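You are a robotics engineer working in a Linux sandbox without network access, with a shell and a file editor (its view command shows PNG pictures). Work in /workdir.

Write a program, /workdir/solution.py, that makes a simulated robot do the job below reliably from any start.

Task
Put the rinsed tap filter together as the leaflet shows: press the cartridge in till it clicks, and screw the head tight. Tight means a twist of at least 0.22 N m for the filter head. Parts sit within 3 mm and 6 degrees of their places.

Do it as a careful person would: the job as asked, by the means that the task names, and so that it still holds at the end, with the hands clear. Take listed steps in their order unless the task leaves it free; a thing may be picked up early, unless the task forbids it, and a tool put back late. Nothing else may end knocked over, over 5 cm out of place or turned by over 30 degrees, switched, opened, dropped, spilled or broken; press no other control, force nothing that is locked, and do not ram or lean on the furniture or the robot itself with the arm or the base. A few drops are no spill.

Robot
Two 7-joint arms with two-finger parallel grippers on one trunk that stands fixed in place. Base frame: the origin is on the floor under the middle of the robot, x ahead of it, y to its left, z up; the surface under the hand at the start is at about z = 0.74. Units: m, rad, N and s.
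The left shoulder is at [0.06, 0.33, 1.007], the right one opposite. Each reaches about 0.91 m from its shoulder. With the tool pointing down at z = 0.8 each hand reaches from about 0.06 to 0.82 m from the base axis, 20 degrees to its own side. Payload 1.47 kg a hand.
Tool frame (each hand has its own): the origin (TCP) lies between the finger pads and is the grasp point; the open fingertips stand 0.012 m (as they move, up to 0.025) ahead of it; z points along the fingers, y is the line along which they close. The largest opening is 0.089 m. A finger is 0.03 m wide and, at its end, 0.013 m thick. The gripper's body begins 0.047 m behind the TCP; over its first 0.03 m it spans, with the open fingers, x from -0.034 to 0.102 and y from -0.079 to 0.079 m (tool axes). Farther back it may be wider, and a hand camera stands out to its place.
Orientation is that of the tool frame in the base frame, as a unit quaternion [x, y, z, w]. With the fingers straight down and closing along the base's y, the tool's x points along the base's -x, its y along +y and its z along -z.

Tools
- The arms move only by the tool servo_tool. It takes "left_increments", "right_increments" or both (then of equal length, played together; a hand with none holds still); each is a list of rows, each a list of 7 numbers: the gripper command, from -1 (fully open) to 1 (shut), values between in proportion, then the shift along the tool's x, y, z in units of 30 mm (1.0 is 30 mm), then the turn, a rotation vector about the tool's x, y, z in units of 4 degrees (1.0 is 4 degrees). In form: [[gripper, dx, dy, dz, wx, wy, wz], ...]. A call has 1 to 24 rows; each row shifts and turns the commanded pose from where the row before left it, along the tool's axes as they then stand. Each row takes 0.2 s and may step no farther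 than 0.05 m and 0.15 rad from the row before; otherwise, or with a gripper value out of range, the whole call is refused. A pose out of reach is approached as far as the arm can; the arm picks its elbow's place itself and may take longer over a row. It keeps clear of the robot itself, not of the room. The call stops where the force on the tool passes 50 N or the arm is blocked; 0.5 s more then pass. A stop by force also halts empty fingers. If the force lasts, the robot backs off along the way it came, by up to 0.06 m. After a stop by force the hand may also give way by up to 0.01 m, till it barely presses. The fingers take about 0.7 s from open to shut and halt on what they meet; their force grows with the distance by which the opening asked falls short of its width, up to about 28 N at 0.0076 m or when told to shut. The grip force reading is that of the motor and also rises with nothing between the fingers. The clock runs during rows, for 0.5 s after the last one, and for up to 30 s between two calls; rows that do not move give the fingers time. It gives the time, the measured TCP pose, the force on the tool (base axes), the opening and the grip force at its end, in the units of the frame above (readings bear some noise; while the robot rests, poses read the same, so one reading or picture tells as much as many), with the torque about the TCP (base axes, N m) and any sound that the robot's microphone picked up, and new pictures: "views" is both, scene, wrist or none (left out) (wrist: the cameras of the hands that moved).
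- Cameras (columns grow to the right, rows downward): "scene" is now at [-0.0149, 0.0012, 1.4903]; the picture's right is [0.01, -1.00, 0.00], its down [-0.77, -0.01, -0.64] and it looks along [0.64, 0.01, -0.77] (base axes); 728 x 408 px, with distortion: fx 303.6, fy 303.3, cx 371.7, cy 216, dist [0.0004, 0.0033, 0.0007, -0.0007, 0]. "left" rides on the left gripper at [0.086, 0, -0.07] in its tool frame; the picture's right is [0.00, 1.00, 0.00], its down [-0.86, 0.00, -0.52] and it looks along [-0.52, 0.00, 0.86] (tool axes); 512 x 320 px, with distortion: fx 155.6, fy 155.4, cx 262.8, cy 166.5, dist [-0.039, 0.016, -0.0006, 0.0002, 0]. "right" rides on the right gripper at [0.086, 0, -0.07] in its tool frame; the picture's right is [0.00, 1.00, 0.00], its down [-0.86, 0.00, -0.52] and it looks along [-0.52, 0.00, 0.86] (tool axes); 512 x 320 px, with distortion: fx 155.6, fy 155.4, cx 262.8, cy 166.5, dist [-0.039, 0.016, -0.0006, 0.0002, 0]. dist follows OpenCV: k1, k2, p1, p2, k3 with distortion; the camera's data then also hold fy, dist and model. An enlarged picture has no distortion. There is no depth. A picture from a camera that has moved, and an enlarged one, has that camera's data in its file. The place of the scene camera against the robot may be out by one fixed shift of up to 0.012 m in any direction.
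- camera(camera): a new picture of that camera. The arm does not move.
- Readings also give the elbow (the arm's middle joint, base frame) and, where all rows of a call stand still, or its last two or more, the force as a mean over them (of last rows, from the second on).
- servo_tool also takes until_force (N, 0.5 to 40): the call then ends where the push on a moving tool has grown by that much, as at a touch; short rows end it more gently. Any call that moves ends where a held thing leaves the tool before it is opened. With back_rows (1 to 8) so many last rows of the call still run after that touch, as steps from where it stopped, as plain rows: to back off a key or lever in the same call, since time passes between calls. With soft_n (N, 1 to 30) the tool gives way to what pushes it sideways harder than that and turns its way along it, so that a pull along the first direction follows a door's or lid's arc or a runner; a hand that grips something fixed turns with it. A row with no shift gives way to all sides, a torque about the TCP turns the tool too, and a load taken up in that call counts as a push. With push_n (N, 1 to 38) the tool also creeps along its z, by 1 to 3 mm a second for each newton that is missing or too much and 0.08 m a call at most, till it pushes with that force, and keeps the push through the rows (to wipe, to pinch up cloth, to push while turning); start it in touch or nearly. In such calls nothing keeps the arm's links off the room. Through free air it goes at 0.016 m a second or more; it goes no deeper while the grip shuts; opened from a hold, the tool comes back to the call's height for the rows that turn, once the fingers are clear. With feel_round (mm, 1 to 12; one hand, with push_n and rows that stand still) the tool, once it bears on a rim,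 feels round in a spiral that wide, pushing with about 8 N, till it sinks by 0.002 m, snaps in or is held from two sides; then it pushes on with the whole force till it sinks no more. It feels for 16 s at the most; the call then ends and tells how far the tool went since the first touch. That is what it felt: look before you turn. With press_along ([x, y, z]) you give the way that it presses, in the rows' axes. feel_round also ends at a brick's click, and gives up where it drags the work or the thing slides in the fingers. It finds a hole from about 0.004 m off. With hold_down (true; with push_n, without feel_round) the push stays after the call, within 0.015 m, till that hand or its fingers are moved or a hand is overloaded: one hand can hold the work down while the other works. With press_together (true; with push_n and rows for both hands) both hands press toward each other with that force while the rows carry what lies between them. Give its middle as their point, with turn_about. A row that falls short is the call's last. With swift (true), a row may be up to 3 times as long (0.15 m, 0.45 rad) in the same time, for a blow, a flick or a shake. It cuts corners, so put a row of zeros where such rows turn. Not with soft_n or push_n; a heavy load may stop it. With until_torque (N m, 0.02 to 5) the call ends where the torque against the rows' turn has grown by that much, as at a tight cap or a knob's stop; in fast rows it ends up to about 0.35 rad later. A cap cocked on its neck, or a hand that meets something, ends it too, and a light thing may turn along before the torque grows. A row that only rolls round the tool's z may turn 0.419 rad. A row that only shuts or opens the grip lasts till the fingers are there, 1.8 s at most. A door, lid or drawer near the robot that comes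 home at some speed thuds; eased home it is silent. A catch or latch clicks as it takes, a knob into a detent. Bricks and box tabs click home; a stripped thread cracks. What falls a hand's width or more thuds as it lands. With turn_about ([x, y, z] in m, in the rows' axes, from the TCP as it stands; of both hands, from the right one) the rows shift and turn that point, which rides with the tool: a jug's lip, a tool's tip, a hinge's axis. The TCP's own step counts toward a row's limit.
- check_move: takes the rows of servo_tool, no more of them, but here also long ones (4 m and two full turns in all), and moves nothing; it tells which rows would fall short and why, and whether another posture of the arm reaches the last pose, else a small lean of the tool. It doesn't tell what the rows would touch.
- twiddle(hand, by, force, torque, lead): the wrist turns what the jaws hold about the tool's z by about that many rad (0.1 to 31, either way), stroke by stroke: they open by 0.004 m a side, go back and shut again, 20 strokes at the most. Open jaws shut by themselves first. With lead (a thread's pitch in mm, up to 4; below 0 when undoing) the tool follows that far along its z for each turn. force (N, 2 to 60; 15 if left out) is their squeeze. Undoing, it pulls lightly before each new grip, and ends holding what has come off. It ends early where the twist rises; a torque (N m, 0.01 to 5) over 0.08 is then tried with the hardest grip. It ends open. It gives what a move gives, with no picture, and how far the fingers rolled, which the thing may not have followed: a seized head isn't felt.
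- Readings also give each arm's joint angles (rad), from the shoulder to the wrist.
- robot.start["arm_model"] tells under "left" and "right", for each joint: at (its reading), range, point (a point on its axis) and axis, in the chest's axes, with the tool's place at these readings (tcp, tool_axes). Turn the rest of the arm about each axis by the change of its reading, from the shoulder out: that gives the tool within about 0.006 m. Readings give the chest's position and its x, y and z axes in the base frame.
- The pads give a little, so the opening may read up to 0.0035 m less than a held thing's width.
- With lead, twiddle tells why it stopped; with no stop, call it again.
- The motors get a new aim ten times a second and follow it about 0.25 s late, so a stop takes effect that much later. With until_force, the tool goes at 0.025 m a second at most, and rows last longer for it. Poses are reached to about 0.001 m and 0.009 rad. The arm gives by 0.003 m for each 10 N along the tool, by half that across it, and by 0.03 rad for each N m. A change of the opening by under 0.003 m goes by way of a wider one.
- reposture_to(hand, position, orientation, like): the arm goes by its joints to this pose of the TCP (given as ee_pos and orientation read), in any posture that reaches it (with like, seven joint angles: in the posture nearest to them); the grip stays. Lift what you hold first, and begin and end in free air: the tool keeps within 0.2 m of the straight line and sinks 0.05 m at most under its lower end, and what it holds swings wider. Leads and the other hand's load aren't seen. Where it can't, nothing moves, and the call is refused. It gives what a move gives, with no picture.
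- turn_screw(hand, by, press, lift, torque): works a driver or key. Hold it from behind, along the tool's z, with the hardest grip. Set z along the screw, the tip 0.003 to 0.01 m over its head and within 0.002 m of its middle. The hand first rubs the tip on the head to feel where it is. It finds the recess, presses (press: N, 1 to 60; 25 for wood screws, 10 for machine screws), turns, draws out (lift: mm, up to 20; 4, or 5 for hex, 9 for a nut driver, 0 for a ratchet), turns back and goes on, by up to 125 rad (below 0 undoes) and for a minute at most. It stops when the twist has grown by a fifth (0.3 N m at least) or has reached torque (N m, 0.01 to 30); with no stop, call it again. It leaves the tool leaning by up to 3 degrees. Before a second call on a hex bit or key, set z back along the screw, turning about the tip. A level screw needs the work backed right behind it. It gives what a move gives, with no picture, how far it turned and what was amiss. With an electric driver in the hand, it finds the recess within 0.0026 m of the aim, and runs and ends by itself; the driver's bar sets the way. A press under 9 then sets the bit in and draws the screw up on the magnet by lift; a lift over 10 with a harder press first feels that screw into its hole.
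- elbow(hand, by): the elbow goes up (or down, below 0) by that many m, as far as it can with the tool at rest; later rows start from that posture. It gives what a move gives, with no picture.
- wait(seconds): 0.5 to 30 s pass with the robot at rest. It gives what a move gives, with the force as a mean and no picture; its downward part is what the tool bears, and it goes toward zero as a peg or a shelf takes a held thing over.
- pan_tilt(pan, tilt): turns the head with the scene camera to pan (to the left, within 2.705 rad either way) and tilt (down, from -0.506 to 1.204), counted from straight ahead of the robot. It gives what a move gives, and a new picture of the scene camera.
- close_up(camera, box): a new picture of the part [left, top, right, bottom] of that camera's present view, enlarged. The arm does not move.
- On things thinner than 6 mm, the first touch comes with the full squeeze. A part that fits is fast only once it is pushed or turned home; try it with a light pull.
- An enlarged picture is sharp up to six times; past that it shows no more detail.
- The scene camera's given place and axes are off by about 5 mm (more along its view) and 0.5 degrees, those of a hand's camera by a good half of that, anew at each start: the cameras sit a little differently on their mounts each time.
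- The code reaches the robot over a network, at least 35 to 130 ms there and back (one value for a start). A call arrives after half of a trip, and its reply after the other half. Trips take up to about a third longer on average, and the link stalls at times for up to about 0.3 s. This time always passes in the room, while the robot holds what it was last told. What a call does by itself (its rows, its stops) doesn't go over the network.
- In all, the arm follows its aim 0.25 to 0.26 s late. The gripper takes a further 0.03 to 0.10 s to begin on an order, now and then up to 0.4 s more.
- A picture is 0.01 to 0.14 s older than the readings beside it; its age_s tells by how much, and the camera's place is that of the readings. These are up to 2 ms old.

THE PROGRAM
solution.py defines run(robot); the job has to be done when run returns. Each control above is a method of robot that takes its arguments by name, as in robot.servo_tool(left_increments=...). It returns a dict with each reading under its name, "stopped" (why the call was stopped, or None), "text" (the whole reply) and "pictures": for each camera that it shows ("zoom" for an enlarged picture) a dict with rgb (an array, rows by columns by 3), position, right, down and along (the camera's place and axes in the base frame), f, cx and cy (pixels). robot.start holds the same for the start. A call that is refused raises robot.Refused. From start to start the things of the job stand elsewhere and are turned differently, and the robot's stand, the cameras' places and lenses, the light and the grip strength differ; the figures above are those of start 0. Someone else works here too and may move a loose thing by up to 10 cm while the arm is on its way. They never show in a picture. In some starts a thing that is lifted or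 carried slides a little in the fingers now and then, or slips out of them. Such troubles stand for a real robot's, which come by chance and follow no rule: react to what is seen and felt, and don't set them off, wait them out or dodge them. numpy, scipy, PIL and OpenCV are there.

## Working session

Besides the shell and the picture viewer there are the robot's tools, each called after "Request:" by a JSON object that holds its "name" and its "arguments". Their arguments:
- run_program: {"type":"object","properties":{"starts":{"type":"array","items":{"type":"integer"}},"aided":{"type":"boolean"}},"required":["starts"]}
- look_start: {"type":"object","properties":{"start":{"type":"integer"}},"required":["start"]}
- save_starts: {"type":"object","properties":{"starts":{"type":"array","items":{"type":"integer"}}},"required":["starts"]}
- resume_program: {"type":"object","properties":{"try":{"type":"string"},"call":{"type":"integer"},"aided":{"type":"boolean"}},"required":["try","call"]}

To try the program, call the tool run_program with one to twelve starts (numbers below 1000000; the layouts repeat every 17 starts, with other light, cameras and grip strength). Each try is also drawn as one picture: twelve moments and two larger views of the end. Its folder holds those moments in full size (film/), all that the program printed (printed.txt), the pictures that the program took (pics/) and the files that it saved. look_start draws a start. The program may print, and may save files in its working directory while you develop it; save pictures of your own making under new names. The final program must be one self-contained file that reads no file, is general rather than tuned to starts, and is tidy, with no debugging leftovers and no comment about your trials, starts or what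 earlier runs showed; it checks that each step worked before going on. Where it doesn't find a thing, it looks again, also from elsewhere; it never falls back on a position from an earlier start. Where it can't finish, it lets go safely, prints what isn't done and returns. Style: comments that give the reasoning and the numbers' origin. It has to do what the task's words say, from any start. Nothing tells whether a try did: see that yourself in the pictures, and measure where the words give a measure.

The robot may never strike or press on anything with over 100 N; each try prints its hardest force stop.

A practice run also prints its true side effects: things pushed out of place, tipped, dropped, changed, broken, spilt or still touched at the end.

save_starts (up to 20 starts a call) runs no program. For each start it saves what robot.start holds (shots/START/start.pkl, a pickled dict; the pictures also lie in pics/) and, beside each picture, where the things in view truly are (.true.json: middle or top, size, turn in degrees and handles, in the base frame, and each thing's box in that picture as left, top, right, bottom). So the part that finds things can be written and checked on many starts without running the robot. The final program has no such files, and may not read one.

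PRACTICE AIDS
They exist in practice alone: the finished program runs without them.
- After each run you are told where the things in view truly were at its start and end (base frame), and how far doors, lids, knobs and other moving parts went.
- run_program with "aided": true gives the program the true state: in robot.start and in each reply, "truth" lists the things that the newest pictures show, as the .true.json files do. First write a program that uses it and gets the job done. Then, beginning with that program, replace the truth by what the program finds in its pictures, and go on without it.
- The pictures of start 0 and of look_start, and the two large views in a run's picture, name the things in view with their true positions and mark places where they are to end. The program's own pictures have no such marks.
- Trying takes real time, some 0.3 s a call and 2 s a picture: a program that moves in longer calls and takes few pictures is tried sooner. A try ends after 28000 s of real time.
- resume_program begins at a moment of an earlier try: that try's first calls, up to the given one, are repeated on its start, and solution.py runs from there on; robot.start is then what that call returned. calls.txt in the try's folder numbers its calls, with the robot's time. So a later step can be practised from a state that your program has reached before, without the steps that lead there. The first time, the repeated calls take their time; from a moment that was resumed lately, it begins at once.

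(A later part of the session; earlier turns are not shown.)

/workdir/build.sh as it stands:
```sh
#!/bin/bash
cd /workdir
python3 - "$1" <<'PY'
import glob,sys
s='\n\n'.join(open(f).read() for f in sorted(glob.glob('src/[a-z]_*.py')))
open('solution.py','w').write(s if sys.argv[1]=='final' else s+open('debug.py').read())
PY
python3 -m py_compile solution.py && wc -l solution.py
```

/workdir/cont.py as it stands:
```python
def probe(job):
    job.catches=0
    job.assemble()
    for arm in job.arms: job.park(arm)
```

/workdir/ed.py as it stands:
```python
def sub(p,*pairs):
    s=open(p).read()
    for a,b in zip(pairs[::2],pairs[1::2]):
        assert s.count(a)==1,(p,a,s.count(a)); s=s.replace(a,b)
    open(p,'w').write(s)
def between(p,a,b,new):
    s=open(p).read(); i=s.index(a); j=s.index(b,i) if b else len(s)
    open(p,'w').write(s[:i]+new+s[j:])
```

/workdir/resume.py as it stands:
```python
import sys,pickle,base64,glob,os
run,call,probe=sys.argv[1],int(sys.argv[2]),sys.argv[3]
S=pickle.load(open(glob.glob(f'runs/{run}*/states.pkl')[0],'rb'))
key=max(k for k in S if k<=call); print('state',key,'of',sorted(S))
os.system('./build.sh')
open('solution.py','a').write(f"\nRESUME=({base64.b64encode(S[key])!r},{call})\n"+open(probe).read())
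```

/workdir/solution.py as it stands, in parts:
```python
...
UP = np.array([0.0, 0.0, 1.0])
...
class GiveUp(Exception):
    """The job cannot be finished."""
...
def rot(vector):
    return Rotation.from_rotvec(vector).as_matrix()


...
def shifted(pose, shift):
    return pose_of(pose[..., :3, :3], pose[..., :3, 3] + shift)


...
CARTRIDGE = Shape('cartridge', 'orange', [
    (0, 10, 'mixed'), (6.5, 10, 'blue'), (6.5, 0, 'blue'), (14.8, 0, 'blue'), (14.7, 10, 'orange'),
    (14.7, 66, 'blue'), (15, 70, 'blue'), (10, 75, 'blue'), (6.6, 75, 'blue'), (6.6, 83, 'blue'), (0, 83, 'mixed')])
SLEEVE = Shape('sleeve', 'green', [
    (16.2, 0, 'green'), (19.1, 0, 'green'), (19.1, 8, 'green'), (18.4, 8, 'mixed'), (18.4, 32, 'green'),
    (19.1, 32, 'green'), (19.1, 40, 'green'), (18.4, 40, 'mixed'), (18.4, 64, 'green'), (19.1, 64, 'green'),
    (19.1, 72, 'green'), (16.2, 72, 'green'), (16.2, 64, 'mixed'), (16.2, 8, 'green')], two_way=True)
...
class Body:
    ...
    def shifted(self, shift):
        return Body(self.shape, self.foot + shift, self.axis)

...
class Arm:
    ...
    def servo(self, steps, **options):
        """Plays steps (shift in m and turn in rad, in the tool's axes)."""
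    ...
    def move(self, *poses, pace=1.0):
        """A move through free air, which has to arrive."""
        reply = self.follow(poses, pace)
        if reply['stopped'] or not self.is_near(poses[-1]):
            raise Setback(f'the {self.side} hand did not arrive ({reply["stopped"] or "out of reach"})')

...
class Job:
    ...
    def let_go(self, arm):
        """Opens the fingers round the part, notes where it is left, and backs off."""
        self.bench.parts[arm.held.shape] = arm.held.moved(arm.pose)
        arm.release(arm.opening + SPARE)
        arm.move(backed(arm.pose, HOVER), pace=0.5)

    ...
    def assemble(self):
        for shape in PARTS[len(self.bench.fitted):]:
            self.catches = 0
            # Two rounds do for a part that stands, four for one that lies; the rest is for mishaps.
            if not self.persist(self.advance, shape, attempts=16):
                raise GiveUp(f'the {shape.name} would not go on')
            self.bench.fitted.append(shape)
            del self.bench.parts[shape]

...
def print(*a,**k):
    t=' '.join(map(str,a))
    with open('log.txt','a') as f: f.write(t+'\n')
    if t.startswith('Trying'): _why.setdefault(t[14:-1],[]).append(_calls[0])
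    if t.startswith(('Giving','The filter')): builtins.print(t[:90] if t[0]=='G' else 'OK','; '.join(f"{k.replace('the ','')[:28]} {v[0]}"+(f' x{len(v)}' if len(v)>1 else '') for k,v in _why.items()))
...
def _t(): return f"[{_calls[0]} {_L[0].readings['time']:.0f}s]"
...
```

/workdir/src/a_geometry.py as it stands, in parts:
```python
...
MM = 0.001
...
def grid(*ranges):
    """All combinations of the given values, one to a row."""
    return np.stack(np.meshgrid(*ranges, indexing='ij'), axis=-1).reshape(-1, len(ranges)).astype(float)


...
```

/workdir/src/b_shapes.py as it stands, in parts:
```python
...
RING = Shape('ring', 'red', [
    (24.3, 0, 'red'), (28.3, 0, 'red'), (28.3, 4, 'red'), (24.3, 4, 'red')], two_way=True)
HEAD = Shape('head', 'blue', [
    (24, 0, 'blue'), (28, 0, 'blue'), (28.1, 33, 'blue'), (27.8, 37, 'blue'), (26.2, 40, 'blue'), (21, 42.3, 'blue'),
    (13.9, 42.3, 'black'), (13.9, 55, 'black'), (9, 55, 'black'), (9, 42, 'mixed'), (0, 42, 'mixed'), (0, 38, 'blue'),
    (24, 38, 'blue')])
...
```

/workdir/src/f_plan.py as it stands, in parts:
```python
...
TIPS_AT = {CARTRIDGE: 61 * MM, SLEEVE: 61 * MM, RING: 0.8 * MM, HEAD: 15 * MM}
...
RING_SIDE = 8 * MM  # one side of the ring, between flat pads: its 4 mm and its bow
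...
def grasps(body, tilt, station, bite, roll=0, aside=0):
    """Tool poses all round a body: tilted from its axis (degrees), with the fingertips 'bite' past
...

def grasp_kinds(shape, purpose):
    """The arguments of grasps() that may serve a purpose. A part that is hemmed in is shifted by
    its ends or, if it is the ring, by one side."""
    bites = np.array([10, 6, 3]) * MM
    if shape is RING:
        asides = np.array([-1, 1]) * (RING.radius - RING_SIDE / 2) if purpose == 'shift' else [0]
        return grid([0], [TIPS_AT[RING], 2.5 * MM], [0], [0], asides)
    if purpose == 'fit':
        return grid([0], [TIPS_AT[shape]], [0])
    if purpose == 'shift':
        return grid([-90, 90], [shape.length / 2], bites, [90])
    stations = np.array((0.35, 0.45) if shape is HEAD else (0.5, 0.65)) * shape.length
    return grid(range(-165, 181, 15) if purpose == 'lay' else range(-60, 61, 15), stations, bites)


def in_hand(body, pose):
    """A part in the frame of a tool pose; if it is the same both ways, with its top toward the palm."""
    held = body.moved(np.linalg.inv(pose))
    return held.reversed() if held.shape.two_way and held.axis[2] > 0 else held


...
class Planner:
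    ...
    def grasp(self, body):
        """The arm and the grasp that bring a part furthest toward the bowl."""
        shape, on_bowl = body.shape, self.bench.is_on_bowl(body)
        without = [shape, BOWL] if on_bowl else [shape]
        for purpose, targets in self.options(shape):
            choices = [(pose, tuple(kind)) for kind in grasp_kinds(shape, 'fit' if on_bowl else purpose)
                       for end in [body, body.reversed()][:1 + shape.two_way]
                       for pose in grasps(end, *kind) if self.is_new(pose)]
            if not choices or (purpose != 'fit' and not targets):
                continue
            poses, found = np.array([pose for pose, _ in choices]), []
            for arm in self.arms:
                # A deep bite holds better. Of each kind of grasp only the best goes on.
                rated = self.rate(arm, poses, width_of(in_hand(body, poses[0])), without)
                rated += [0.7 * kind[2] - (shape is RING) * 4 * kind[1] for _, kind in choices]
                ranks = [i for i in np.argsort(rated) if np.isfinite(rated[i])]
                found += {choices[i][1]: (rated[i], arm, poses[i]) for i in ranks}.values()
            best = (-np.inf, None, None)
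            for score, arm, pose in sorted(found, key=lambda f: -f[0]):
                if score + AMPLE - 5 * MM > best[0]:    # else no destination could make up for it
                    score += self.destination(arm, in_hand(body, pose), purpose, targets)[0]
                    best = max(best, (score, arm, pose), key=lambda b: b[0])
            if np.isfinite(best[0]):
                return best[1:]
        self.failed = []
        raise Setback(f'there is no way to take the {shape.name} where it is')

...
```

View /tmp/m.png

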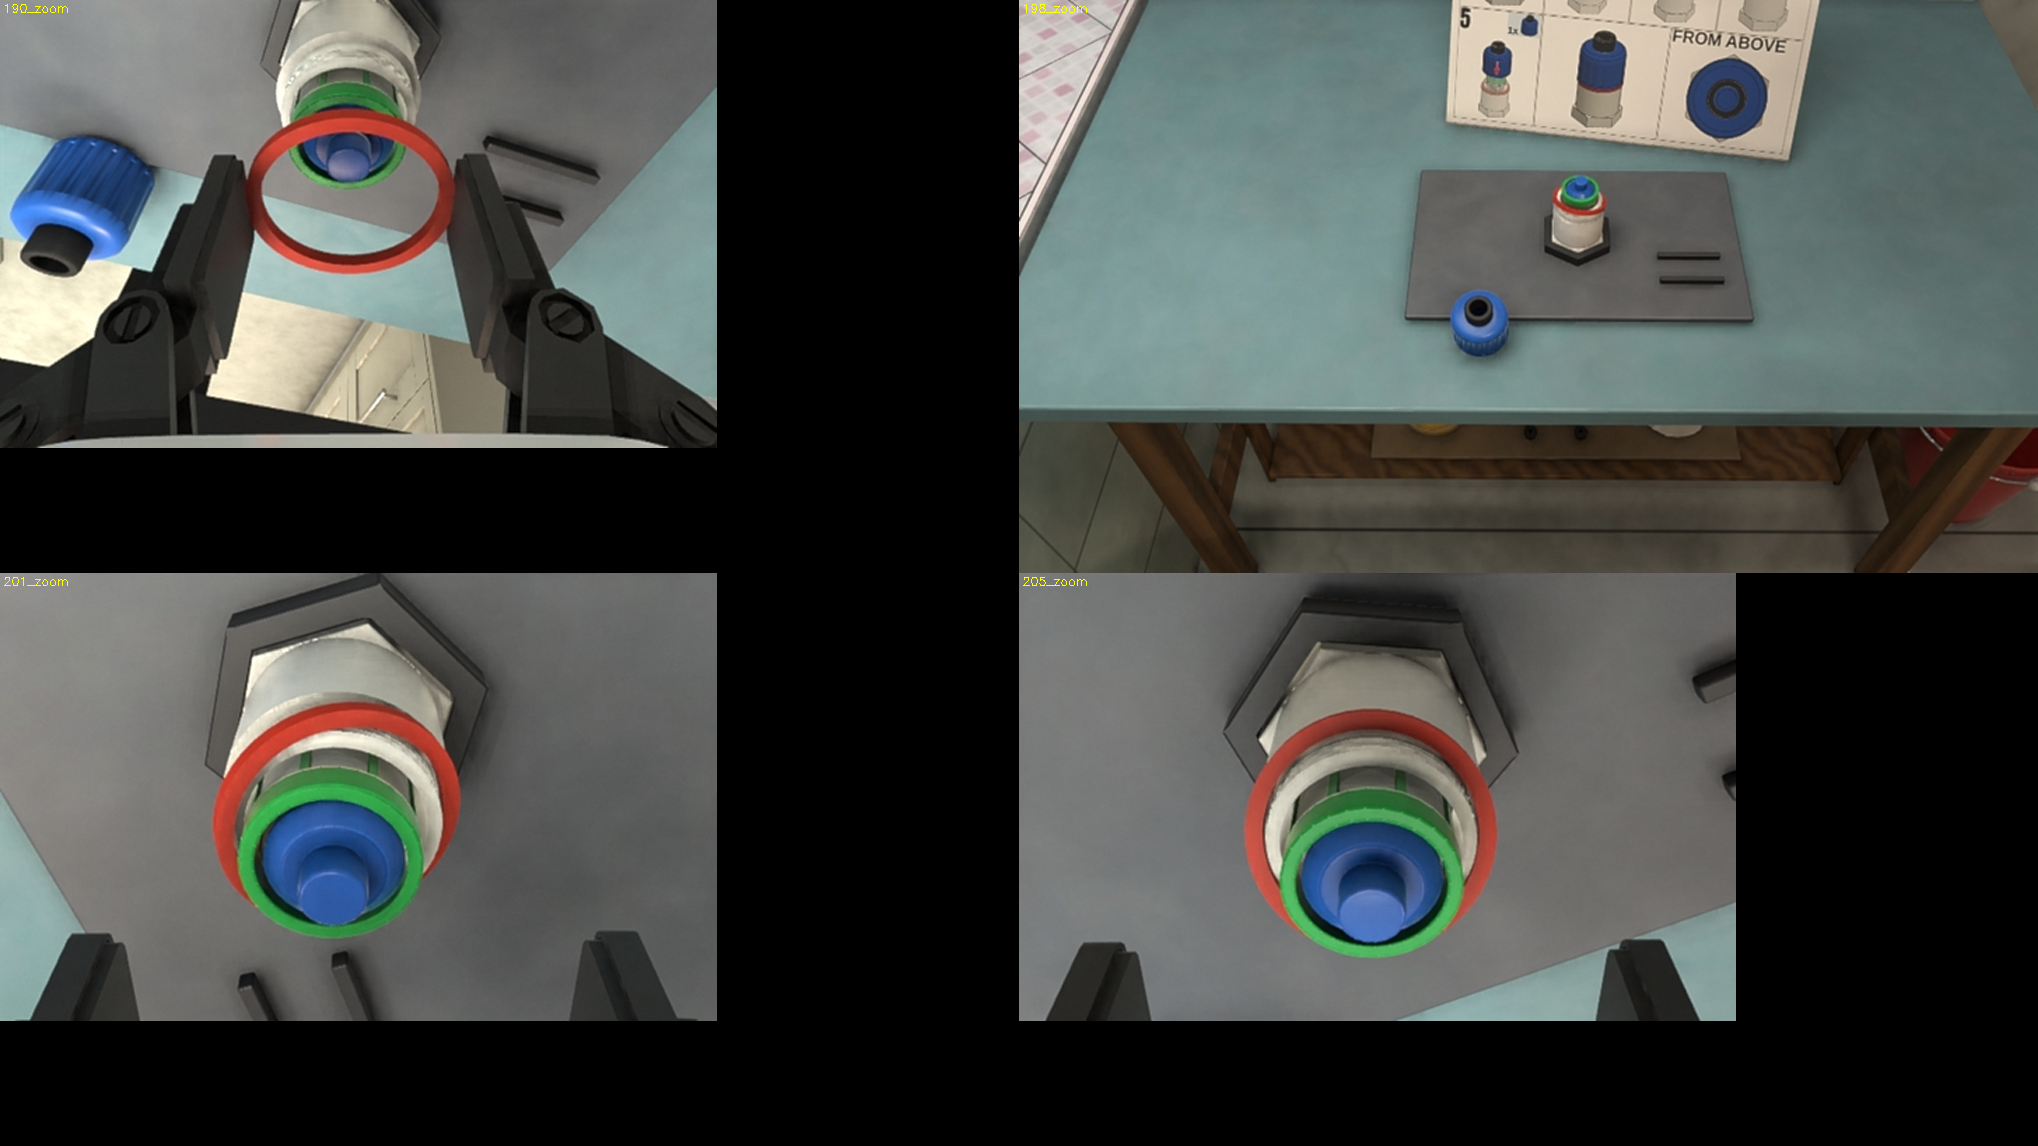

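```bash
cd /workdir; python3 - <<'EOF'
from ed import *
between('src/f_plan.py','def grasp_kinds','def in_hand','''def grasp_kinds(shape, purpose):
    """The arguments of grasps() that may serve a purpose. A part that is hemmed in is shifted by
    its ends or, if it is the ring, by one side. To free a ring that is askew on the filter, the
    tool need not lean as far as the ring does."""
    bites = np.array([10, 6, 3]) * MM
    if shape is RING:
        asides = np.array([-1, 1]) * (RING.radius - RING_SIDE / 2) if purpose == 'shift' else [0]
        return grid([0, -15, 15] if purpose == 'free' else [0], [TIPS_AT[RING], 2.5 * MM], [0], [0], asides)
    if purpose in ('fit', 'free'):
        return grid([0], [TIPS_AT[shape]], [0])
    if purpose == 'shift':
        return grid([-90, 90], [shape.length / 2], bites, [90])
    stations = np.array((0.35, 0.45) if shape is HEAD else (0.5, 0.65)) * shape.length
    return grid(range(-165, 181, 15) if purpose == 'lay' else range(-60, 61, 15), stations, bites)


''')
sub('src/f_plan.py',"grasp_kinds(shape, 'fit' if on_bowl else purpose)","grasp_kinds(shape, 'free' if on_bowl else purpose)")
EOF
python3 resume.py 039_start205 168 cont.py
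```

```text
1682 solution.py
state 166 of [39, 43, 51, 52, 55, 66, 72, 74, 82, 83, 87, 90, 93, 102, 103, 112, 136, 142, 144, 157, 158, 161, 166, 174, 180, 186, 192, 198, 204, 210, 216, 222, 228, 234, 240, 246, 252, 258]
```

```bash
cd /workdir; python3 resume.py 039_start205 166 cont.py
```

```text
1682 solution.py
state 166 of [39, 43, 51, 52, 55, 66, 72, 74, 82, 83, 87, 90, 93, 102, 103, 112, 136, 142, 144, 157, 158, 161, 166, 174, 180, 186, 192, 198, 204, 210, 216, 222, 228, 234, 240, 246, 252, 258]
```

Request:
{"name": "resume_program", "arguments": {"try": "039_start205", "call": 166, "aided": true}}

```text
start 205: the program ran to its end; ended at 519 s after 104 calls; force stops 0; side effects: none; picture: runs/040_start205/film.png
truly, at the start (base frame, m): mesh sleeve middle [0.599, 0.181, 0.759], turned -179.0 degrees; sealing ring middle [0.61, -0.18, 0.76], turned -90.0 degrees; filter cartridge middle [0.519, -0.17, 0.781], turned 2.0 degrees; filter head middle [0.524, 0.041, 0.774], turned 141.0 degrees; filter bowl middle [0.655, -0.06, 0.782], turned -90.0 degrees; steel plate middle [0.655, -0.06, 0.751], turned -90.0 degrees
truly, at the end (base frame, m): mesh sleeve middle [0.655, -0.061, 0.792], turned -47.0 degrees; sealing ring middle [0.655, -0.061, 0.802], turned 165.0 degrees; filter cartridge middle [0.655, -0.06, 0.798], turned 14.0 degrees; filter head middle [0.655, -0.06, 0.832], turned 112.0 degrees
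```

```bash
cd /workdir; cut -c1-200 runs/040_start205/log.txt
```

```text
[168 281s] spot ring True [0.71] ring mid[ 610.2 -181.6  759.4] tilt0.8  ERR[ 0.2 -1.6 -0.6] truetilt 0
[168 281s] spot head True [0.81] head mid[524.5  41.5 772. ] tilt12.4  ERR[ 0.5  0.5 -2. ] truetilt 13
[168 281s] GRASP ring right [ 610.4 -181.7  779.9] lean 1 q[ 0.3  0.6  0.   1.8  0.   0.8 -1.5]
[172 287s] examine right [0.81] ring mid[ 610.6 -180.3  759.5] tilt0.3  ERR[ 0.6 -0.3 -0.5] truetilt 0 | from bowl [ -44.9 -119.5  -41.5]
[174 291s]   feel False z782.2 miss[ 0.  -0.2 -0.8] rot[ 0.   0.1 -0.2] F[0.5 0.4 0. ]
[174 291s]   settle miss[ 0.  -0.2 -0.8] rot[ 0.   0.1 -0.2] F[0.5 0.4 0. ]
[175 292s]   feel False z780.3 miss[ 0.1 -0.1  0.3] rot[ 0.   0.1 -0.2] F[ 0.6 -1.  -0.6]
[177 294s]   feel False z776.4 miss[-0.1  0.4 -0.3] rot[0.  0.1 0.3] F[ 0.9 -0.7  0.2]
[180 297s] took ring 55.5 12.2
[181 298s] DELIVER fit right [655.9 -60.3 818. ] lean 0 q[0.4 0.8 0.  1.3 0.  1.  0.1]
[184 304s] hold [0.94] foot [-2.3  0.7 11.9] axis [ 0.2 -0.9] moved [-1.7  0.4 -7.1] 0.8  ERR[ 0.6 -0.8  0.1] truetilt 1 open 0.055 12.2
[184 304s] DELIVER fit right [657.7 -60.2 811. ] lean 1 q[0.4 0.8 0.  1.3 0.  1.  0.4]
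[187 306s] hold [0.93] foot [-1.9  0.7 11.9] axis [ 0.1 -1. ] moved [ 0.4 -0.   0.1] 0.2  ERR[ 1.4 -1.  -0.1] truetilt 0 open 0.055 12.5
[187 306s]   settle miss[-0.1 -0.2  0. ] rot[-0.1 -0.2  0.1] F[ 0.1 -0.1  0.3]
[188 308s]   feel False z829.0 miss[ 0.3 -0.2 -0. ] rot[-0.1 -0.2  0.1] F[-0.3 -0.8  0.5]
[193 312s]   settle miss[ 0.4  0.1 -0.7] rot[-0.4  0.1  0.1] F[ 0.3 -0.2  0.5]
[194 314s]   feel True z820.7 miss[ 0.9 -0.  11.7] rot[-0.2  0.2  0.1] F[-0.1  0.   0.1]
[198 317s]   settle miss[-0.3 -0.   0.1] rot[-0.2  0.2  0.1] F[0.1 0.1 0.2]
[199 318s]   feel True z821.3 miss[ 0.  -0.  12.3] rot[-0.2  0.2  0.1] F[-0.4 -0.9 -0.2]
[205 323s]   settle miss[ 0.3 -0.1 -1.1] rot[-0.2  0.1 -0.4] F[ 0.2 -0.3 -0.2]
[206 325s]   feel True z811.9 miss[1.1 0.5 2.9] rot[0.  0.  0.2] F[ 0.1 -0.3  0.9]
[214 336s] INSPECT right [0.93, 0.93, 0.92, 0.92] rise -0.1 square True ring mid[655.8 -60.5 801. ] tilt1.4  ERR[ 0.8 -0.5 -1. ] truetilt 0 top off [0.4 0.2]
[217 343s] spot head True [0.81] head mid[524.5  41.4 772. ] tilt12.5  ERR[ 0.5  0.4 -2. ] truetilt 13
[217 343s] GRASP head right [522.5  41.3 781. ] lean 13 q[ 0.7  0.6  0.   1.9 -0.3  0.5  0.1]
[221 352s] examine right [0.88] head mid[525.   40.3 771.8] tilt13.5  ERR[ 1.  -0.7 -2.2] truetilt 13 | from bowl [-124.1  101.2  -58. ]
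[223 356s]   feel False z783.2 miss[ 0.5 -0.4 -0.4] rot[-0.2 -0.  -0.5] F[ 0.6 -0.6 -0.9]
[223 356s]   settle miss[ 0.5 -0.4 -0.4] rot[-0.2 -0.  -0.5] F[ 0.6 -0.6 -0.9]
[224 357s]   feel False z780.7 miss[ 0.8  0.2 -0. ] rot[ 0.2 -0.   0.1] F[-0.3  0.5  0.3]
[225 359s] took head 57.3 27.5
[226 360s] DELIVER fit right [656.1 -60.9 839.6] lean 0 q[ 0.4  0.8  0.   1.3  0.   1.1 -0.1]
[229 365s] hold [0.79] foot [ 2.9  1.  37.1] axis [-2.1  0.2] moved [2.4 1.5 0.7] 2.4  ERR[ 1.2 -0.1 -2. ] truetilt 2 open 0.056 26.1
[231 367s]   settle miss[-0.  -0.2  0.7] rot[ 0.3 -0.2  0.3] F[-0.2 -0.9  0. ]
[232 369s]   feel False z854.9 miss[ 1.   0.2 -0.4] rot[-0.  -0.1 -0. ] F[-0.4 -1.   0.2]
[237 373s]   settle miss[-0.1  0.3 -0.1] rot[-0.1 -0.1 -0. ] F[0.9 0.1 0.3]
[238 374s]   feel True z846.3 miss[ 0.6 -0.3  6. ] rot[ 0.1  0.3 -0. ] F[-0.2 -0.7  0.1]
[240 393s]   press 8   z847.0 [3.2 4.8 1.7]
[248 404s] INSPECT right [0.93, 0.93, 0.89, 0.89] rise 5.3 square True head mid[655.7 -60.8 835.8] tilt0.2  ERR[ 0.7 -0.8 -2.2] truetilt 0 top off [ 0.1 -0. ]
[252 412s]   feel False z848.3 miss[ 0.3 -0.7  0.3] rot[-0.1 -0.3 -0.3] F[ 0.2  0.1 -0.2]
[254 414s]   settle miss[-0.2  0.2  0.6] rot[ 0.1 -0.3  0. ] F[-1.  -0.1  0.1]
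[255 415s]   feel False z845.4 miss[ 0.  -0.   0.4] rot[-0.1  0.2  0. ] F[ 0.6  0.8 -0.3]
[256 476s]    !! twiddle fingers rolled: 18.675
[257 497s]    !! twiddle fingers rolled: 0.192
[257 497s]    !! twiddle stopped: the twist at the wrist rose to the torque asked for
[259 499s]   settle miss[-0.1  0.6  0.5] rot[ 0.  -0.1  0.3] F[ 0.3 -0.4  0.6]
[261 502s]    !! servo_tool stopped in row 5 (right hand): the torque grew by the amount asked; the commanded pose is now the measured one
[269 513s] INSPECT right [0.95, 0.95, 0.86, 0.86] rise -0.9 square True head mid[655.4 -60.6 829.7] tilt0.7  ERR[ 0.4 -0.6 -2.3] truetilt 0 top off [ 0.2 -0.1]
[270 519s] END
```

```bash
cd /workdir; cat drops.py; cat > askew.py <<'EOF'

# ======== harness: leave the ring askew
_n=[0]; _ins=Job.insert
_rng=np.random.default_rng()
def _askew(self,arm,pose):
    if arm.held.shape is RING and _n[0]<4:
        a=[0,math.pi/2,math.pi,_rng.uniform(0,6.3)][_n[0]]; _n[0]+=1
        off=rot(a*UP)[:,0]*_rng.uniform(2,4)*MM
        arm.move(shifted(pose,0.035*UP),pace=0.3)
        arm.move(shifted(pose,off+_rng.uniform(0.018,0.03)*UP),pace=0.3)
        print(_t(),'ASKEW',off*1000)
        return self.let_go(arm)
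    return _ins(self,arm,pose)
Job.insert=_askew
PARTS=(CARTRIDGE,SLEEVE,RING,HEAD)
_adv=Job.advance
def _a(self,shape):
    if shape is HEAD: raise GiveUp('test over')
    return _adv(self,shape)
Job.advance=_a
EOF
./build.sh; cat askew.py >> solution.py
```

```text
# ---- test harness: lets parts go in mid-carry
_budget={s:DROPS for s in PARTS}; _travel=Job.travel; _rng=[]
def _tv(self,arm,pose):
    if arm.held is not None and _budget[arm.held.shape]>0:
        if not _rng: _rng.append(np.random.default_rng(int(abs(arm.mount_error).sum()*1e7)))
        _budget[arm.held.shape]-=1
        route=self.planner.route(arm,pose); k=int(_rng[0].integers(0,len(route)))
        if k: arm.follow(route[:k])
        print(_t(),'DROP',arm.held.shape.name,_b(arm.held.moved(arm.pose)),k,len(route))
        arm.asked=arm.opening+0.012
        arm.follow(route[k:k+4])
    _travel(self,arm,pose)
Job.travel=_tv
1682 solution.py
```

Request:
{"name": "run_program", "arguments": {"starts": [222,227,237,228], "aided": true}}

```text
start 222: the program ran to its end; ended at 603 s after 363 calls; force stops 0; side effects: none; picture: runs/041_start222/film.png
truly, at the start (base frame, m): mesh sleeve middle [0.599, 0.181, 0.759], turned -179.0 degrees; sealing ring middle [0.61, -0.18, 0.76], turned -90.0 degrees; filter cartridge middle [0.519, -0.17, 0.781], turned 2.0 degrees; filter head middle [0.524, 0.041, 0.774], turned 141.0 degrees; filter bowl middle [0.655, -0.06, 0.782], turned -90.0 degrees; steel plate middle [0.655, -0.06, 0.751], turned -90.0 degrees
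truly, at the end (base frame, m): mesh sleeve middle [0.655, -0.059, 0.792], turned -68.0 degrees; sealing ring middle [0.675, -0.045, 0.804], turned -71.0 degrees; filter cartridge middle [0.656, -0.06, 0.798], turned 6.0 degrees; filter head middle [0.524, 0.041, 0.774], turned 141.0 degrees
Giving up: the ring would not go on. Not fitted: ring, head. right hand did not arrive (o 239; fingers missed ring 262 x2; ring is not on filter 315; there is no way to take ring 321 x7

start 227: the program ran to its end; ended at 428 s after 274 calls; force stops 0; side effects: none; picture: runs/041_start227/film.png
truly, at the start (base frame, m): mesh sleeve middle [0.44, -0.1, 0.759], turned 95.0 degrees; sealing ring middle [0.56, -0.13, 0.76], turned -90.0 degrees; filter cartridge middle [0.605, 0.138, 0.791], turned 91.0 degrees; filter head middle [0.753, 0.083, 0.768], turned 169.0 degrees; filter bowl middle [0.605, -0.01, 0.782], turned -90.0 degrees; steel plate middle [0.605, -0.01, 0.751], turned -90.0 degrees
truly, at the end (base frame, m): mesh sleeve middle [0.606, -0.009, 0.792], turned 81.0 degrees; sealing ring middle [0.605, -0.01, 0.802], turned -163.0 degrees; filter cartridge middle [0.605, -0.01, 0.798], turned 81.0 degrees; filter head middle [0.753, 0.083, 0.768], turned 169.0 degrees
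Giving up: test over. Not fitted: head.

start 237: the program ran to its end; ended at 395 s after 240 calls; force stops 0; side effects: none; picture: runs/041_start237/film.png
truly, at the start (base frame, m): mesh sleeve middle [0.571, 0.183, 0.759], turned 1.0 degrees; sealing ring middle [0.61, -0.18, 0.76], turned -90.0 degrees; filter cartridge middle [0.67, 0.007, 0.791], turned 81.0 degrees; filter head middle [0.806, -0.052, 0.768], turned 46.0 degrees; filter bowl middle [0.655, -0.06, 0.782], turned -90.0 degrees; steel plate middle [0.655, -0.06, 0.751], turned -90.0 degrees
truly, at the end (base frame, m): mesh sleeve middle [0.655, -0.059, 0.792], turned -167.0 degrees; sealing ring middle [0.655, -0.059, 0.802], turned -25.0 degrees; filter cartridge middle [0.655, -0.059, 0.798], turned 37.0 degrees; filter head middle [0.806, -0.052, 0.768], turned 46.0 degrees
Giving up: test over. Not fitted: head.

start 228: the program ran to its end; ended at 399 s after 260 calls; force stops 0; side effects: none; picture: runs/041_start228/film.png
truly, at the start (base frame, m): mesh sleeve middle [0.42, -0.106, 0.776], turned -42.0 degrees; sealing ring middle [0.51, -0.18, 0.76], turned -90.0 degrees; filter cartridge middle [0.651, -0.057, 0.791], turned 34.0 degrees; filter head middle [0.488, 0.044, 0.778], turned 68.0 degrees; filter bowl middle [0.555, -0.06, 0.782], turned -90.0 degrees; steel plate middle [0.555, -0.06, 0.751], turned -90.0 degrees
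truly, at the end (base frame, m): mesh sleeve middle [0.555, -0.06, 0.792], turned -43.0 degrees; sealing ring middle [0.554, -0.06, 0.802], turned -116.0 degrees; filter cartridge middle [0.554, -0.06, 0.798], turned 34.0 degrees; filter head middle [0.488, 0.044, 0.778], turned 68.0 degrees
Giving up: test over. Not fitted: head.
```

```bash
cd /workdir; sed -n '/GRASP ring/,$p' runs/041_start222/log.txt | grep -v "spot head\|settle" | head -90 | cut -c1-180; for s in 227 237 228; do echo $s; sed -n '/GRASP ring/,$p' runs/041_start$s/log.txt | grep "ASKEW\|INSPECT\|GRASP\|hold" | cut -c1-170; done
```

```text
[147 241s] GRASP ring right [ 609.1 -182.   781.3] lean 3 q[ 0.3  0.5  0.   1.9  0.   0.7 -0.4]
[151 248s] examine right [0.81] ring mid[ 609.1 -179.7  759.7] tilt0.2  ERR[-0.9  0.3 -0.3] truetilt 0 | from bowl [ -44.9 -120.1  -41.8]
[153 252s]   feel False z783.1 miss[-0.5 -0.2 -0. ] rot[ 0.   0.1 -0. ] F[-0.9  0.  -1.4]
[154 252s]   feel False z780.6 miss[ 0.1 -0.3  0.5] rot[ 0.   0.1 -0. ] F[0.4 0.  0.6]
[156 255s]   feel True z778.8 miss[ 0.1 -0.2  2. ] rot[ 0.   0.1 -0. ] F[-0.6  0.   0.5]
[159 258s] took ring 55.800000000000004 15.5
[160 259s] DELIVER fit right [654.3 -60.3 821.8] lean 0 q[0.4 0.8 0.  1.3 0.  1.  0.2]
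[163 264s] hold [0.96] foot [ 0.  -0.5 22.2] axis [0.3 0.2] moved [ 0.1  0.2 -0.1] 0.4  ERR[-0.5  0.4 -0.6] truetilt 0 open 0.056 15.0
[165 266s] ASKEW [3.8 0.  0. ]
[173 276s] INSPECT right [0.91, 0.9, 0.92, 0.91] rise 9.4 square False ring mid[656.5 -59.5 811.1] tilt21.0  ERR[-1.5  0.5 -0.9] truetilt 22 top off [3.2 0.1]
[173 276s] GRASP ring right [658.5 -60.9 831.4] lean 8 q[0.4 0.9 0.  1.1 0.1 1.2 0.1]
[177 284s]   feel False z834.4 miss[-0.3 -0.5  0. ] rot[ 0.1 -0.1  0. ] F[ 0.4  0.6 -0.3]
[178 285s]   feel False z831.2 miss[ 0.2 -0.8 -0.2] rot[-0.1 -0.1  0. ] F[ 0.7 -0.2 -1. ]
[180 287s]   feel False z829.1 miss[-0.3  0.2  1. ] rot[ 0.1 -0.1  0. ] F[ 0.2  0.3 -0.3]
[183 290s] took ring 55.5 15.5
[185 295s] DELIVER fit right [649.3 -62.  818.9] lean 15 q[ 0.4  0.6  0.   1.7  0.1  0.5 -0.1]
[188 298s] hold [0.96] foot [ 0.1 -0.9 18.7] axis [16.   0.9] moved [ 0.  -1.1 -1.5] 1.5  ERR[-0.8  0.6 -0.1] truetilt 2 open 0.056 15.8
[190 300s] ASKEW [0.  2.1 0. ]
[198 311s] INSPECT right [0.83, 0.83, 0.92, 0.93] rise 7.7 square False ring mid[653.9 -58.8 809.3] tilt15.7  ERR[-1.1  0.2 -0.7] truetilt 16 top off [-0.1  1.4]
[198 311s] GRASP ring right [649.9 -57.4 829.3] lean 12 q[ 0.5  0.7  0.   1.5 -0.2  0.8 -0.2]
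[202 321s]   feel False z830.8 miss[ 0.1  0.4 -1.4] rot[0.  0.1 0.2] F[-1.2  0.6  0.5]
[203 322s]   feel False z829.8 miss[0.4 0.1 0.5] rot[-0.   0.1 -0.3] F[-0.2  0.   0.4]
[205 323s]   feel False z826.6 miss[-0.1  0.3  0.6] rot[0.1 0.  0.2] F[-0.2  0.  -0.3]
[208 327s] took ring 56.5 15.3
[210 332s] DELIVER fit right [650.1 -63.  818.2] lean 15 q[ 0.4  0.6  0.   1.7  0.1  0.5 -0.2]
[213 334s] hold [0.96] foot [-0.6 -1.1 18.3] axis [17.1  2.5] moved [-0.5 -0.1 -1.1] 3.2  ERR[-1.1  0.5  0.4] truetilt 3 open 0.057 16.2
[215 336s] ASKEW [-3.5  0.   0. ]
[223 348s] INSPECT right [0.92, 0.93, 0.94, 0.93] rise 9.5 square False ring mid[652.1 -60.6 811.2] tilt20.6  ERR[-0.9  0.4  0.2] truetilt 21 top off [-2.6 -1.3]
[223 348s] GRASP ring right [650.6 -61.4 831.6] lean 6 q[ 0.4  0.7  0.   1.5  0.   0.9 -0.1]
[227 356s]   feel False z836.0 miss[ 1.1 -0.4  1.5] rot[ 0.1 -0.1  0. ] F[-0.3 -0.5 -0.2]
[232 360s]   feel False z831.4 miss[ 0.8 -1.  -0.2] rot[ 0.1  0.  -0.1] F[ 0.  -0.6  0.5]
[234 361s]   feel False z828.4 miss[ 0.2 -0.7  0.1] rot[ 0.1  0.  -0.1] F[ 0.   0.3 -0.3]
[237 364s] took ring 56.300000000000004 15.7
[239 370s]    !! servo_tool right hand out of reach, approached as far as the arm can: row 1 (row 1: the arm is stretched; short by 0.006 m and 0.0 rad)
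Trying again: the right hand did not arrive (out of reach).
[239 370s] DELIVER fit right [654.8 -64.4 818.2] lean 15 q[0.3 0.8 0.  1.4 0.3 1.  1.5]
[243 379s] hold [0.86] foot [ 1.6  0.9 18.6] axis [-25.5   0.9] moved [ 1.1  1.4 -0.6] 11.7  ERR[-1.1  0.1 -0.2] truetilt 12 open 0.056 15.6
[243 379s] DELIVER None 
[245 387s]   feel True z777.3 miss[-0.3 -0.2 16.5] rot[-0.2  0.3  0.2] F[ 0.2  0.3 -1. ]
[249 394s] spot ring True [0.35, 0.51] ring mid[ 678.4 -177.6  755.4] tilt7.9  ERR[-3.6  0.4  3.4] truetilt 0
[249 394s] GRASP ring right [ 681.2 -178.   775.6] lean 8 q[0.2 0.9 0.  1.2 0.1 1.1 0.3]
[253 402s] examine right [0.84] ring mid[ 681.1 -178.4  751.7] tilt0.1  ERR[-0.9 -0.4 -0.3] truetilt 0 | from bowl [  27.1 -118.8  -49.8]
[255 406s]   feel False z774.9 miss[-1.3  0.7 -0.2] rot[-0.2 -0.2  0.1] F[ 0.  -0.2  0.7]
[257 408s]   feel False z772.1 miss[-0.8 -0.1 -0. ] rot[0.2 0.3 0.1] F[0.6 0.2 0.4]
[259 410s]   feel True z770.8 miss[-0.3 -0.5  2. ] rot[-0.2 -0.1  0.3] F[ 0.3 -0.2  0. ]
Trying again: the fingers missed the ring.
[266 420s] spot ring True [-0.01, 0.54] ring mid[ 707.1 -185.6  754.8] tilt6.8  ERR[-3.9 -0.6  2.8] truetilt 0
[266 420s] GRASP ring right [ 709.5 -185.2  775.1] lean 7 q[ 0.2  1.   0.   1.   0.   1.2 -0.2]
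[271 430s] examine right [0.85] ring mid[ 710.4 -184.6  751.5] tilt0.1  ERR[-0.6  0.4 -0.5] truetilt 0 | from bowl [  56.4 -124.9  -50. ]
[273 434s]   feel False z774.6 miss[ 0.4 -0.3 -0.3] rot[0.1 0.1 0.3] F[-0.6  0.3 -0.8]
[274 435s]   feel False z772.8 miss[0.3 0.6 0.9] rot[-0.4  0.1 -0.2] F[ 0.   0.8 -0.6]
[276 437s]   feel True z770.8 miss[0.6 0.5 2.2] rot[ 0.1  0.1 -0.2] F[-0.1  0.  -0.4]
[278 439s]    !! servo_tool stopped in row 1 (right hand): the held thing left the tool; the commanded pose is now the measured one
[279 440s] took ring 55.5 15.5
[280 442s] DELIVER fit right [654.5 -59.6 822. ] lean 0 q[ 0.4  0.8  0.   1.3 -0.   1.   0.1]
[283 446s] hold [0.94] foot [-0.3 -0.4 21.9] axis [-0.1  0. ] moved [ 0.2 -0.3 -0.6] 0.0  ERR[-0.1 -0.3  0.2] truetilt 0 open 0.056 15.2
[285 448s] ASKEW [0.5 3.6 0. ]
[293 459s] INSPECT right [0.79, 0.44, 0.58, 0.42] rise 24.4 square False ring mid[652.2 -58.6 826.4] tilt40.4  ERR[-4.8  0.4 -1.6] truetilt 45 top off [-2.5  2.1]
[293 459s] GRASP ring right [646.  -52.4 844.9] lean 26 q[ 0.6  0.7  0.   1.5 -0.6  0.9 -1. ]
[298 472s]   feel False z847.9 miss[1.2 0.6 0.3] rot[-0.1 -0.  -0.3] F[ 0.3  1.2 -0.1]
[302 476s]   feel False z846.3 miss[ 0.2 -0.8  1.4] rot[0.4 0.4 0.1] F[ 0.6 -0.2 -0.5]
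[304 477s]   feel False z842.2 miss[-0.4  0.2  0.3] rot[-0.3 -0.  -0.3] F[-0.2  0.  -0.3]
Trying again: the fingers missed the ring.
Trying again: the ring is not on the filter.
[317 496s] spot ring True [0.66] ring mid[712.9 -50.8 760. ] tilt17.6  ERR[ 37.9  -5.8 -44. ] truetilt 80
[321 504s] spot ring True [-0.02, 0.58, -0.19, 0.17, 0.16] ring mid[664.  -94.3 753.3] tilt3.7  ERR[-11.  -49.3 -50.7] truetilt 80
Trying again: there is no way to take the ring where it is.
[324 511s] spot ring True [0.0, 0.63] ring mid[713.9 -50.8 758.9] tilt15.2  ERR[ 38.9  -5.8 -45.1] truetilt 80
[328 519s] spot ring True [0.0, 0.54, 0.28, 0.24] ring mid[641.1 -39.6 753.9] tilt4.8  ERR[-33.9   5.4 -50.1] truetilt 80
Trying again: there is no way to take the ring where it is.
[330 525s] spot ring True [0.0, 0.58] ring mid[714.2 -51.7 759.1] tilt15.7  ERR[ 39.2  -6.7 -44.9] truetilt 80
[334 534s] spot ring True [0.0, 0.77, -0.16, 0.77, 0.78] ring mid[627.2 -48.7 753.4] tilt3.8  ERR[-47.8  -3.7 -50.6] truetilt 80
Trying again: there is no way to take the ring where it is.
[336 540s] spot ring True [0.0, 0.59] ring mid[716.4 -51.5 758.3] tilt14.1  ERR[ 41.4  -6.5 -45.7] truetilt 80
[340 548s] spot ring True [-0.01, 0.62, -0.22, 0.19, 0.24] ring mid[663.1 -91.9 754.1] tilt5.2  ERR[-11.9 -46.9 -49.9] truetilt 80
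Trying again: there is no way to take the ring where it is.
[342 554s] spot ring True [0.0, 0.6] ring mid[714.  -51.1 759.3] tilt16.2  ERR[ 39.   -6.1 -44.7] truetilt 80
[346 563s] spot ring False [0.0, 0.49, 0.46] ring mid[714.  -51.1 759.3] tilt16.2  ERR[ 39.   -6.1 -44.7] truetilt 80
[350 567s] spot ring True [-0.0, 0.53, 0.44] ring mid[643.9 -40.8 752. ] tilt1.0  ERR[-31.1   4.2 -52. ] truetilt 80
Trying again: there is no way to take the ring where it is.
[352 574s] spot ring True [0.0, 0.58] ring mid[713.6 -50.8 759.6] tilt16.7  ERR[ 38.6  -5.8 -44.4] truetilt 80
[356 582s] spot ring True [0.0, 0.79, -0.15, 0.24, 0.23] ring mid[628.9 -49.4 754.3] tilt5.8  ERR[-46.1  -4.4 -49.7] truetilt 80
Trying again: there is no way to take the ring where it is.
[358 589s] spot ring True [0.0, 0.6] ring mid[713.7 -51.3 759.1] tilt15.7  ERR[ 38.7  -6.3 -44.9] truetilt 80
[362 597s] spot ring True [-0.02, 0.62, -0.22, 0.2, 0.16] ring mid[663.1 -91.7 754.4] tilt5.8  ERR[-11.9 -46.7 -49.6] truetilt 80
Trying again: there is no way to take the ring where it is.
Giving up: the ring would not go on. Not fitted: ring, head.
[363 603s] END
227
[135 234s] GRASP ring right [ 557.6 -132.   781.3] lean 5 q[ 0.4  0.4  0.   2.1 -0.1  0.6  0.5]
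[153 257s] hold [0.93] foot [-0.3 -0.3 21.4] axis [ 0.3 -2. ] moved [-0.3  0.2 -0.7] 2.4  ERR[ 0.4  0.4 -0.3] truetilt 2 open 0.057 15.2
[155 259s] ASKEW [3.5 0.  0. ]
[163 269s] INSPECT right [0.94, 0.94, 0.91, 0.91] rise 9.5 square False ring mid[607.7  -9.9 810.7] tilt21.9  ERR[ 0.7  1.1 -1.3] truetilt 22 top off [ 3.  -0.8]
[163 269s] GRASP ring right [609.4 -13.4 830.8] lean 11 q[0.5 0.7 0.  1.4 0.2 1.  0.2]
[178 291s] hold [0.95] foot [-0.7 -0.5 17.3] axis [14.   1.3] moved [-0.1 -0.1 -1.4] 1.8  ERR[ 0.3  1.1 -0.4] truetilt 2 open 0.056 14.9
[180 293s] ASKEW [0.  2.5 0. ]
[188 304s] INSPECT right [0.86, 0.86, 0.89, 0.88] rise 8.2 square False ring mid[605.8  -7.5 809.3] tilt18.3  ERR[ 0.8  0.5 -1.7] truetilt 18 top off [0.6 2.4]
[188 304s] GRASP ring right [604.8  -6.  829.6] lean 5 q[ 0.6  0.7  0.   1.4 -0.1  1.  -0.3]
[205 328s] hold [0.93] foot [-1.3 -0.7 18.1] axis [13.8  0. ] moved [-0.7 -0.4 -0.8] 1.0  ERR[ 0.   0.5 -0.5] truetilt 1 open 0.056 12.3
[207 329s] ASKEW [-2.7  0.   0. ]
[215 340s] INSPECT right [0.88, 0.89, 0.93, 0.93] rise 8.5 square False ring mid[603.1  -9.1 809.7] tilt19.5  ERR[ 0.1  0.9 -1.3] truetilt 20 top off [-3.   0.1]
[215 340s] GRASP ring right [601.3  -8.  830. ] lean 6 q[ 0.6  0.6  0.   1.6 -0.1  0.9  0.2]
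[230 364s] hold [0.91] foot [ 0.4 -0.6 17. ] axis [-17.2   2.9] moved [-0.1  0.1 -1.7] 3.9  ERR[ 0.5  0.5 -0.6] truetilt 4 open 0.056 12.5
[232 366s] ASKEW [0.6 2.1 0. ]
[241 381s] INSPECT right [0.91, 0.92, 0.67, 0.93] rise 9.4 square False ring mid[606.1  -6.2 810.5] tilt21.5  ERR[ 0.1  0.8 -1.5] truetilt 22 top off [0.9 3.8]
[241 381s] GRASP ring right [605.5  -3.7 830.8] lean 8 q[ 0.6  0.8  0.   1.3 -0.1  1.1 -0.3]
[256 403s] hold [0.96] foot [-1.5 -0.5 17.8] axis [15.2  1.6] moved [-1.1 -1.2 -2.3] 1.5  ERR[ 0.4  0.7 -0.6] truetilt 2 open 0.056 11.7
[273 423s] INSPECT right [0.94, 0.93, 0.92, 0.92] rise -0.3 square True ring mid[605.3  -9.  800.7] tilt0.8  ERR[ 0.3  1.  -1.3] truetilt 0 top off [-0.1  0.3]
237
[157 277s] GRASP ring right [ 612.2 -179.7  780.6] lean 2 q[ 0.3  0.6  0.   1.8 -0.   0.7  1.3]
[176 303s] hold [0.95] foot [ 1.2 -0.1 22.2] axis [-0.4  0. ] moved [ 1.5 -0.4 -0.2] 0.2  ERR[ 1.3  0.9 -0.6] truetilt 0 open 0.055 10.7
[178 305s] ASKEW [2.2 0.  0. ]
[186 315s] INSPECT right [0.9, 0.89, 0.87, 0.87] rise 7.7 square False ring mid[656.6 -59.6 809.2] tilt16.7  ERR[ 0.6  0.4 -0.8] truetilt 17 top off [ 1.3 -0.3]
[186 315s] GRASP ring right [657.  -62.6 829.4] lean 8 q[ 0.4  0.8  0.   1.4  0.2  1.  -0. ]
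[203 338s] hold [0.94] foot [ 0.4 -0.2 19.6] axis [14.7  0.8] moved [ 0.1 -0.1 -0.5] 0.5  ERR[ 0.6  0.6 -0.1] truetilt 0 open 0.056 12.7
[205 340s] ASKEW [0.  3.8 0. ]
[213 351s] INSPECT right [0.93, 0.93, 0.92, 0.91] rise 10.0 square False ring mid[655.8 -56.  811.6] tilt22.5  ERR[ 0.8  1.  -0.4] truetilt 23 top off [0.  4.1]
[213 351s] GRASP ring right [653.2 -52.8 831.6] lean 12 q[ 0.5  0.8  0.   1.4 -0.2  1.  -0.4]
[229 377s] hold [0.91] foot [-1.7  0.  20.1] axis [14.7 -1.1] moved [-0.4  0.2 -0.3] 1.0  ERR[ 1.3  0.5 -0.1] truetilt 1 open 0.056 12.0
[231 379s] ASKEW [-2.1  0.   0. ]
[239 389s] INSPECT right [0.91, 0.91, 0.89, 0.9] rise 0.2 square True ring mid[656.  -58.2 801.6] tilt0.7  ERR[ 1.   0.8 -0.4] truetilt 0 top off [0.1 1.2]
228
[119 198s] GRASP ring right [ 506.3 -182.   782. ] lean 6 q[ 0.3  0.3  0.   2.3 -0.   0.4  0.1]
[136 221s] hold [0.95] foot [-0.4  0.1 22.5] axis [ 0.9 -0.1] moved [-0.5 -0.6  0.1] 0.8  ERR[ 1.2  0.9 -0.7] truetilt 1 open 0.056 9.9
[138 223s] ASKEW [2.6 0.  0. ]
[146 233s] INSPECT right [0.92, 0.92, 0.91, 0.91] rise 10.0 square False ring mid[558.1 -60.7 811.3] tilt21.8  ERR[ 1.1  0.3 -0.7] truetilt 22 top off [ 2.9 -1.2]
[146 233s] GRASP ring right [559.5 -64.4 831.4] lean 11 q[0.4 0.5 0.  1.8 0.3 0.9 0.2]
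[162 257s] hold [0.94] foot [ 0.   0.3 18.5] axis [14.6  0.2] moved [-0.5  0.  -0.7] 0.3  ERR[ 1.5  0.7 -0.3] truetilt 1 open 0.056 9.9
[164 259s] ASKEW [0.  2.6 0. ]
[172 269s] INSPECT right [0.91, 0.91, 0.94, 0.94] rise 9.8 square False ring mid[555.5 -57.  811.1] tilt21.6  ERR[ 0.5  0.  -0.9] truetilt 22 top off [-0.4  3.6]
[172 269s] GRASP ring right [552.8 -54.1 831.2] lean 11 q[ 0.6  0.5  0.   1.8 -0.3  0.8 -0.3]
[188 296s] hold [0.94] foot [-0.3  0.5 18. ] axis [14.  -1.4] moved [-0.1  0.1 -1.1] 1.5  ERR[ 1.6 -0.   0.2] truetilt 2 open 0.057 12.5
[190 298s] ASKEW [-3.5  0.   0. ]
[198 308s] INSPECT right [0.92, 0.92, 0.95, 0.96] rise 9.1 square False ring mid[553.1 -59.2 810.4] tilt20.3  ERR[ 1.1 -0.2 -0.6] truetilt 21 top off [-3.4  0.8]
[198 308s] GRASP ring right [551.5 -55.9 830.5] lean 10 q[ 0.6  0.5  0.   1.8 -0.2  0.9  0.5]
[215 332s] hold [0.9] foot [ 0.9  0.2 18.9] axis [-14.7  -1.9] moved [ 0.5  0.9 -1.3] 2.0  ERR[ 0.5  0.2 -0.3] truetilt 2 open 0.057 10.5
[217 334s] ASKEW [-2.6  2.4  0. ]
[225 345s] INSPECT right [0.89, 0.88, 0.94, 0.94] rise 8.8 square False ring mid[554.4 -58.  810.1] tilt19.2  ERR[ 0.4 -0.  -0.9] truetilt 20 top off [-1.8  2.4]
[225 345s] GRASP ring right [549.6 -57.8 830. ] lean 14 q[ 0.5  0.4  0.   2.  -0.3  0.6 -0.6]
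[243 375s] hold [0.96] foot [-0.9  0.4 18.9] axis [14.3  0.2] moved [ 0.1  0.6 -0.4] 0.9  ERR[0.8 0.7 0.2] truetilt 1 open 0.056 10.2
[259 394s] INSPECT right [0.89, 0.89, 0.9, 0.9] rise 0.3 square True ring mid[555.2 -59.3 801.5] tilt0.6  ERR[ 1.2  0.7 -0.5] truetilt 0 top off [-0.6  0.5]
```

```bash
cd /workdir; cat > ringdrop.py <<'EOF'

# ======== harness: drop the ring near the filter, record what it looks like
_n=[0]; _ins=Job.insert
_rng=np.random.default_rng()
def _askew(self,arm,pose):
    if arm.held.shape is RING and _n[0]<RINGDROPS:
        _n[0]+=1
        a=_rng.uniform(0,6.3)
        off=rot(a*UP)[:,0]*_rng.uniform(*RINGOFF)*MM
        arm.move(shifted(pose,off+0.054*UP),pace=0.3)
        print(_t(),'DROP',off*1000)
        arm.asked=arm.opening+0.012
        arm.servo(np.zeros((3,6)))
    return _ins(self,arm,pose)
Job.insert=_askew
_adv=Job.advance
def _a(self,shape):
    if shape is HEAD: raise GiveUp('test over')
    return _adv(self,shape)
Job.advance=_a
EOF
./build.sh; echo "RINGDROPS=3; RINGOFF=(6,40)" >> solution.py; cat ringdrop.py >> solution.py; sed -i 's/attempts=16/attempts=12/' solution.py
```

```text
1682 solution.py
```

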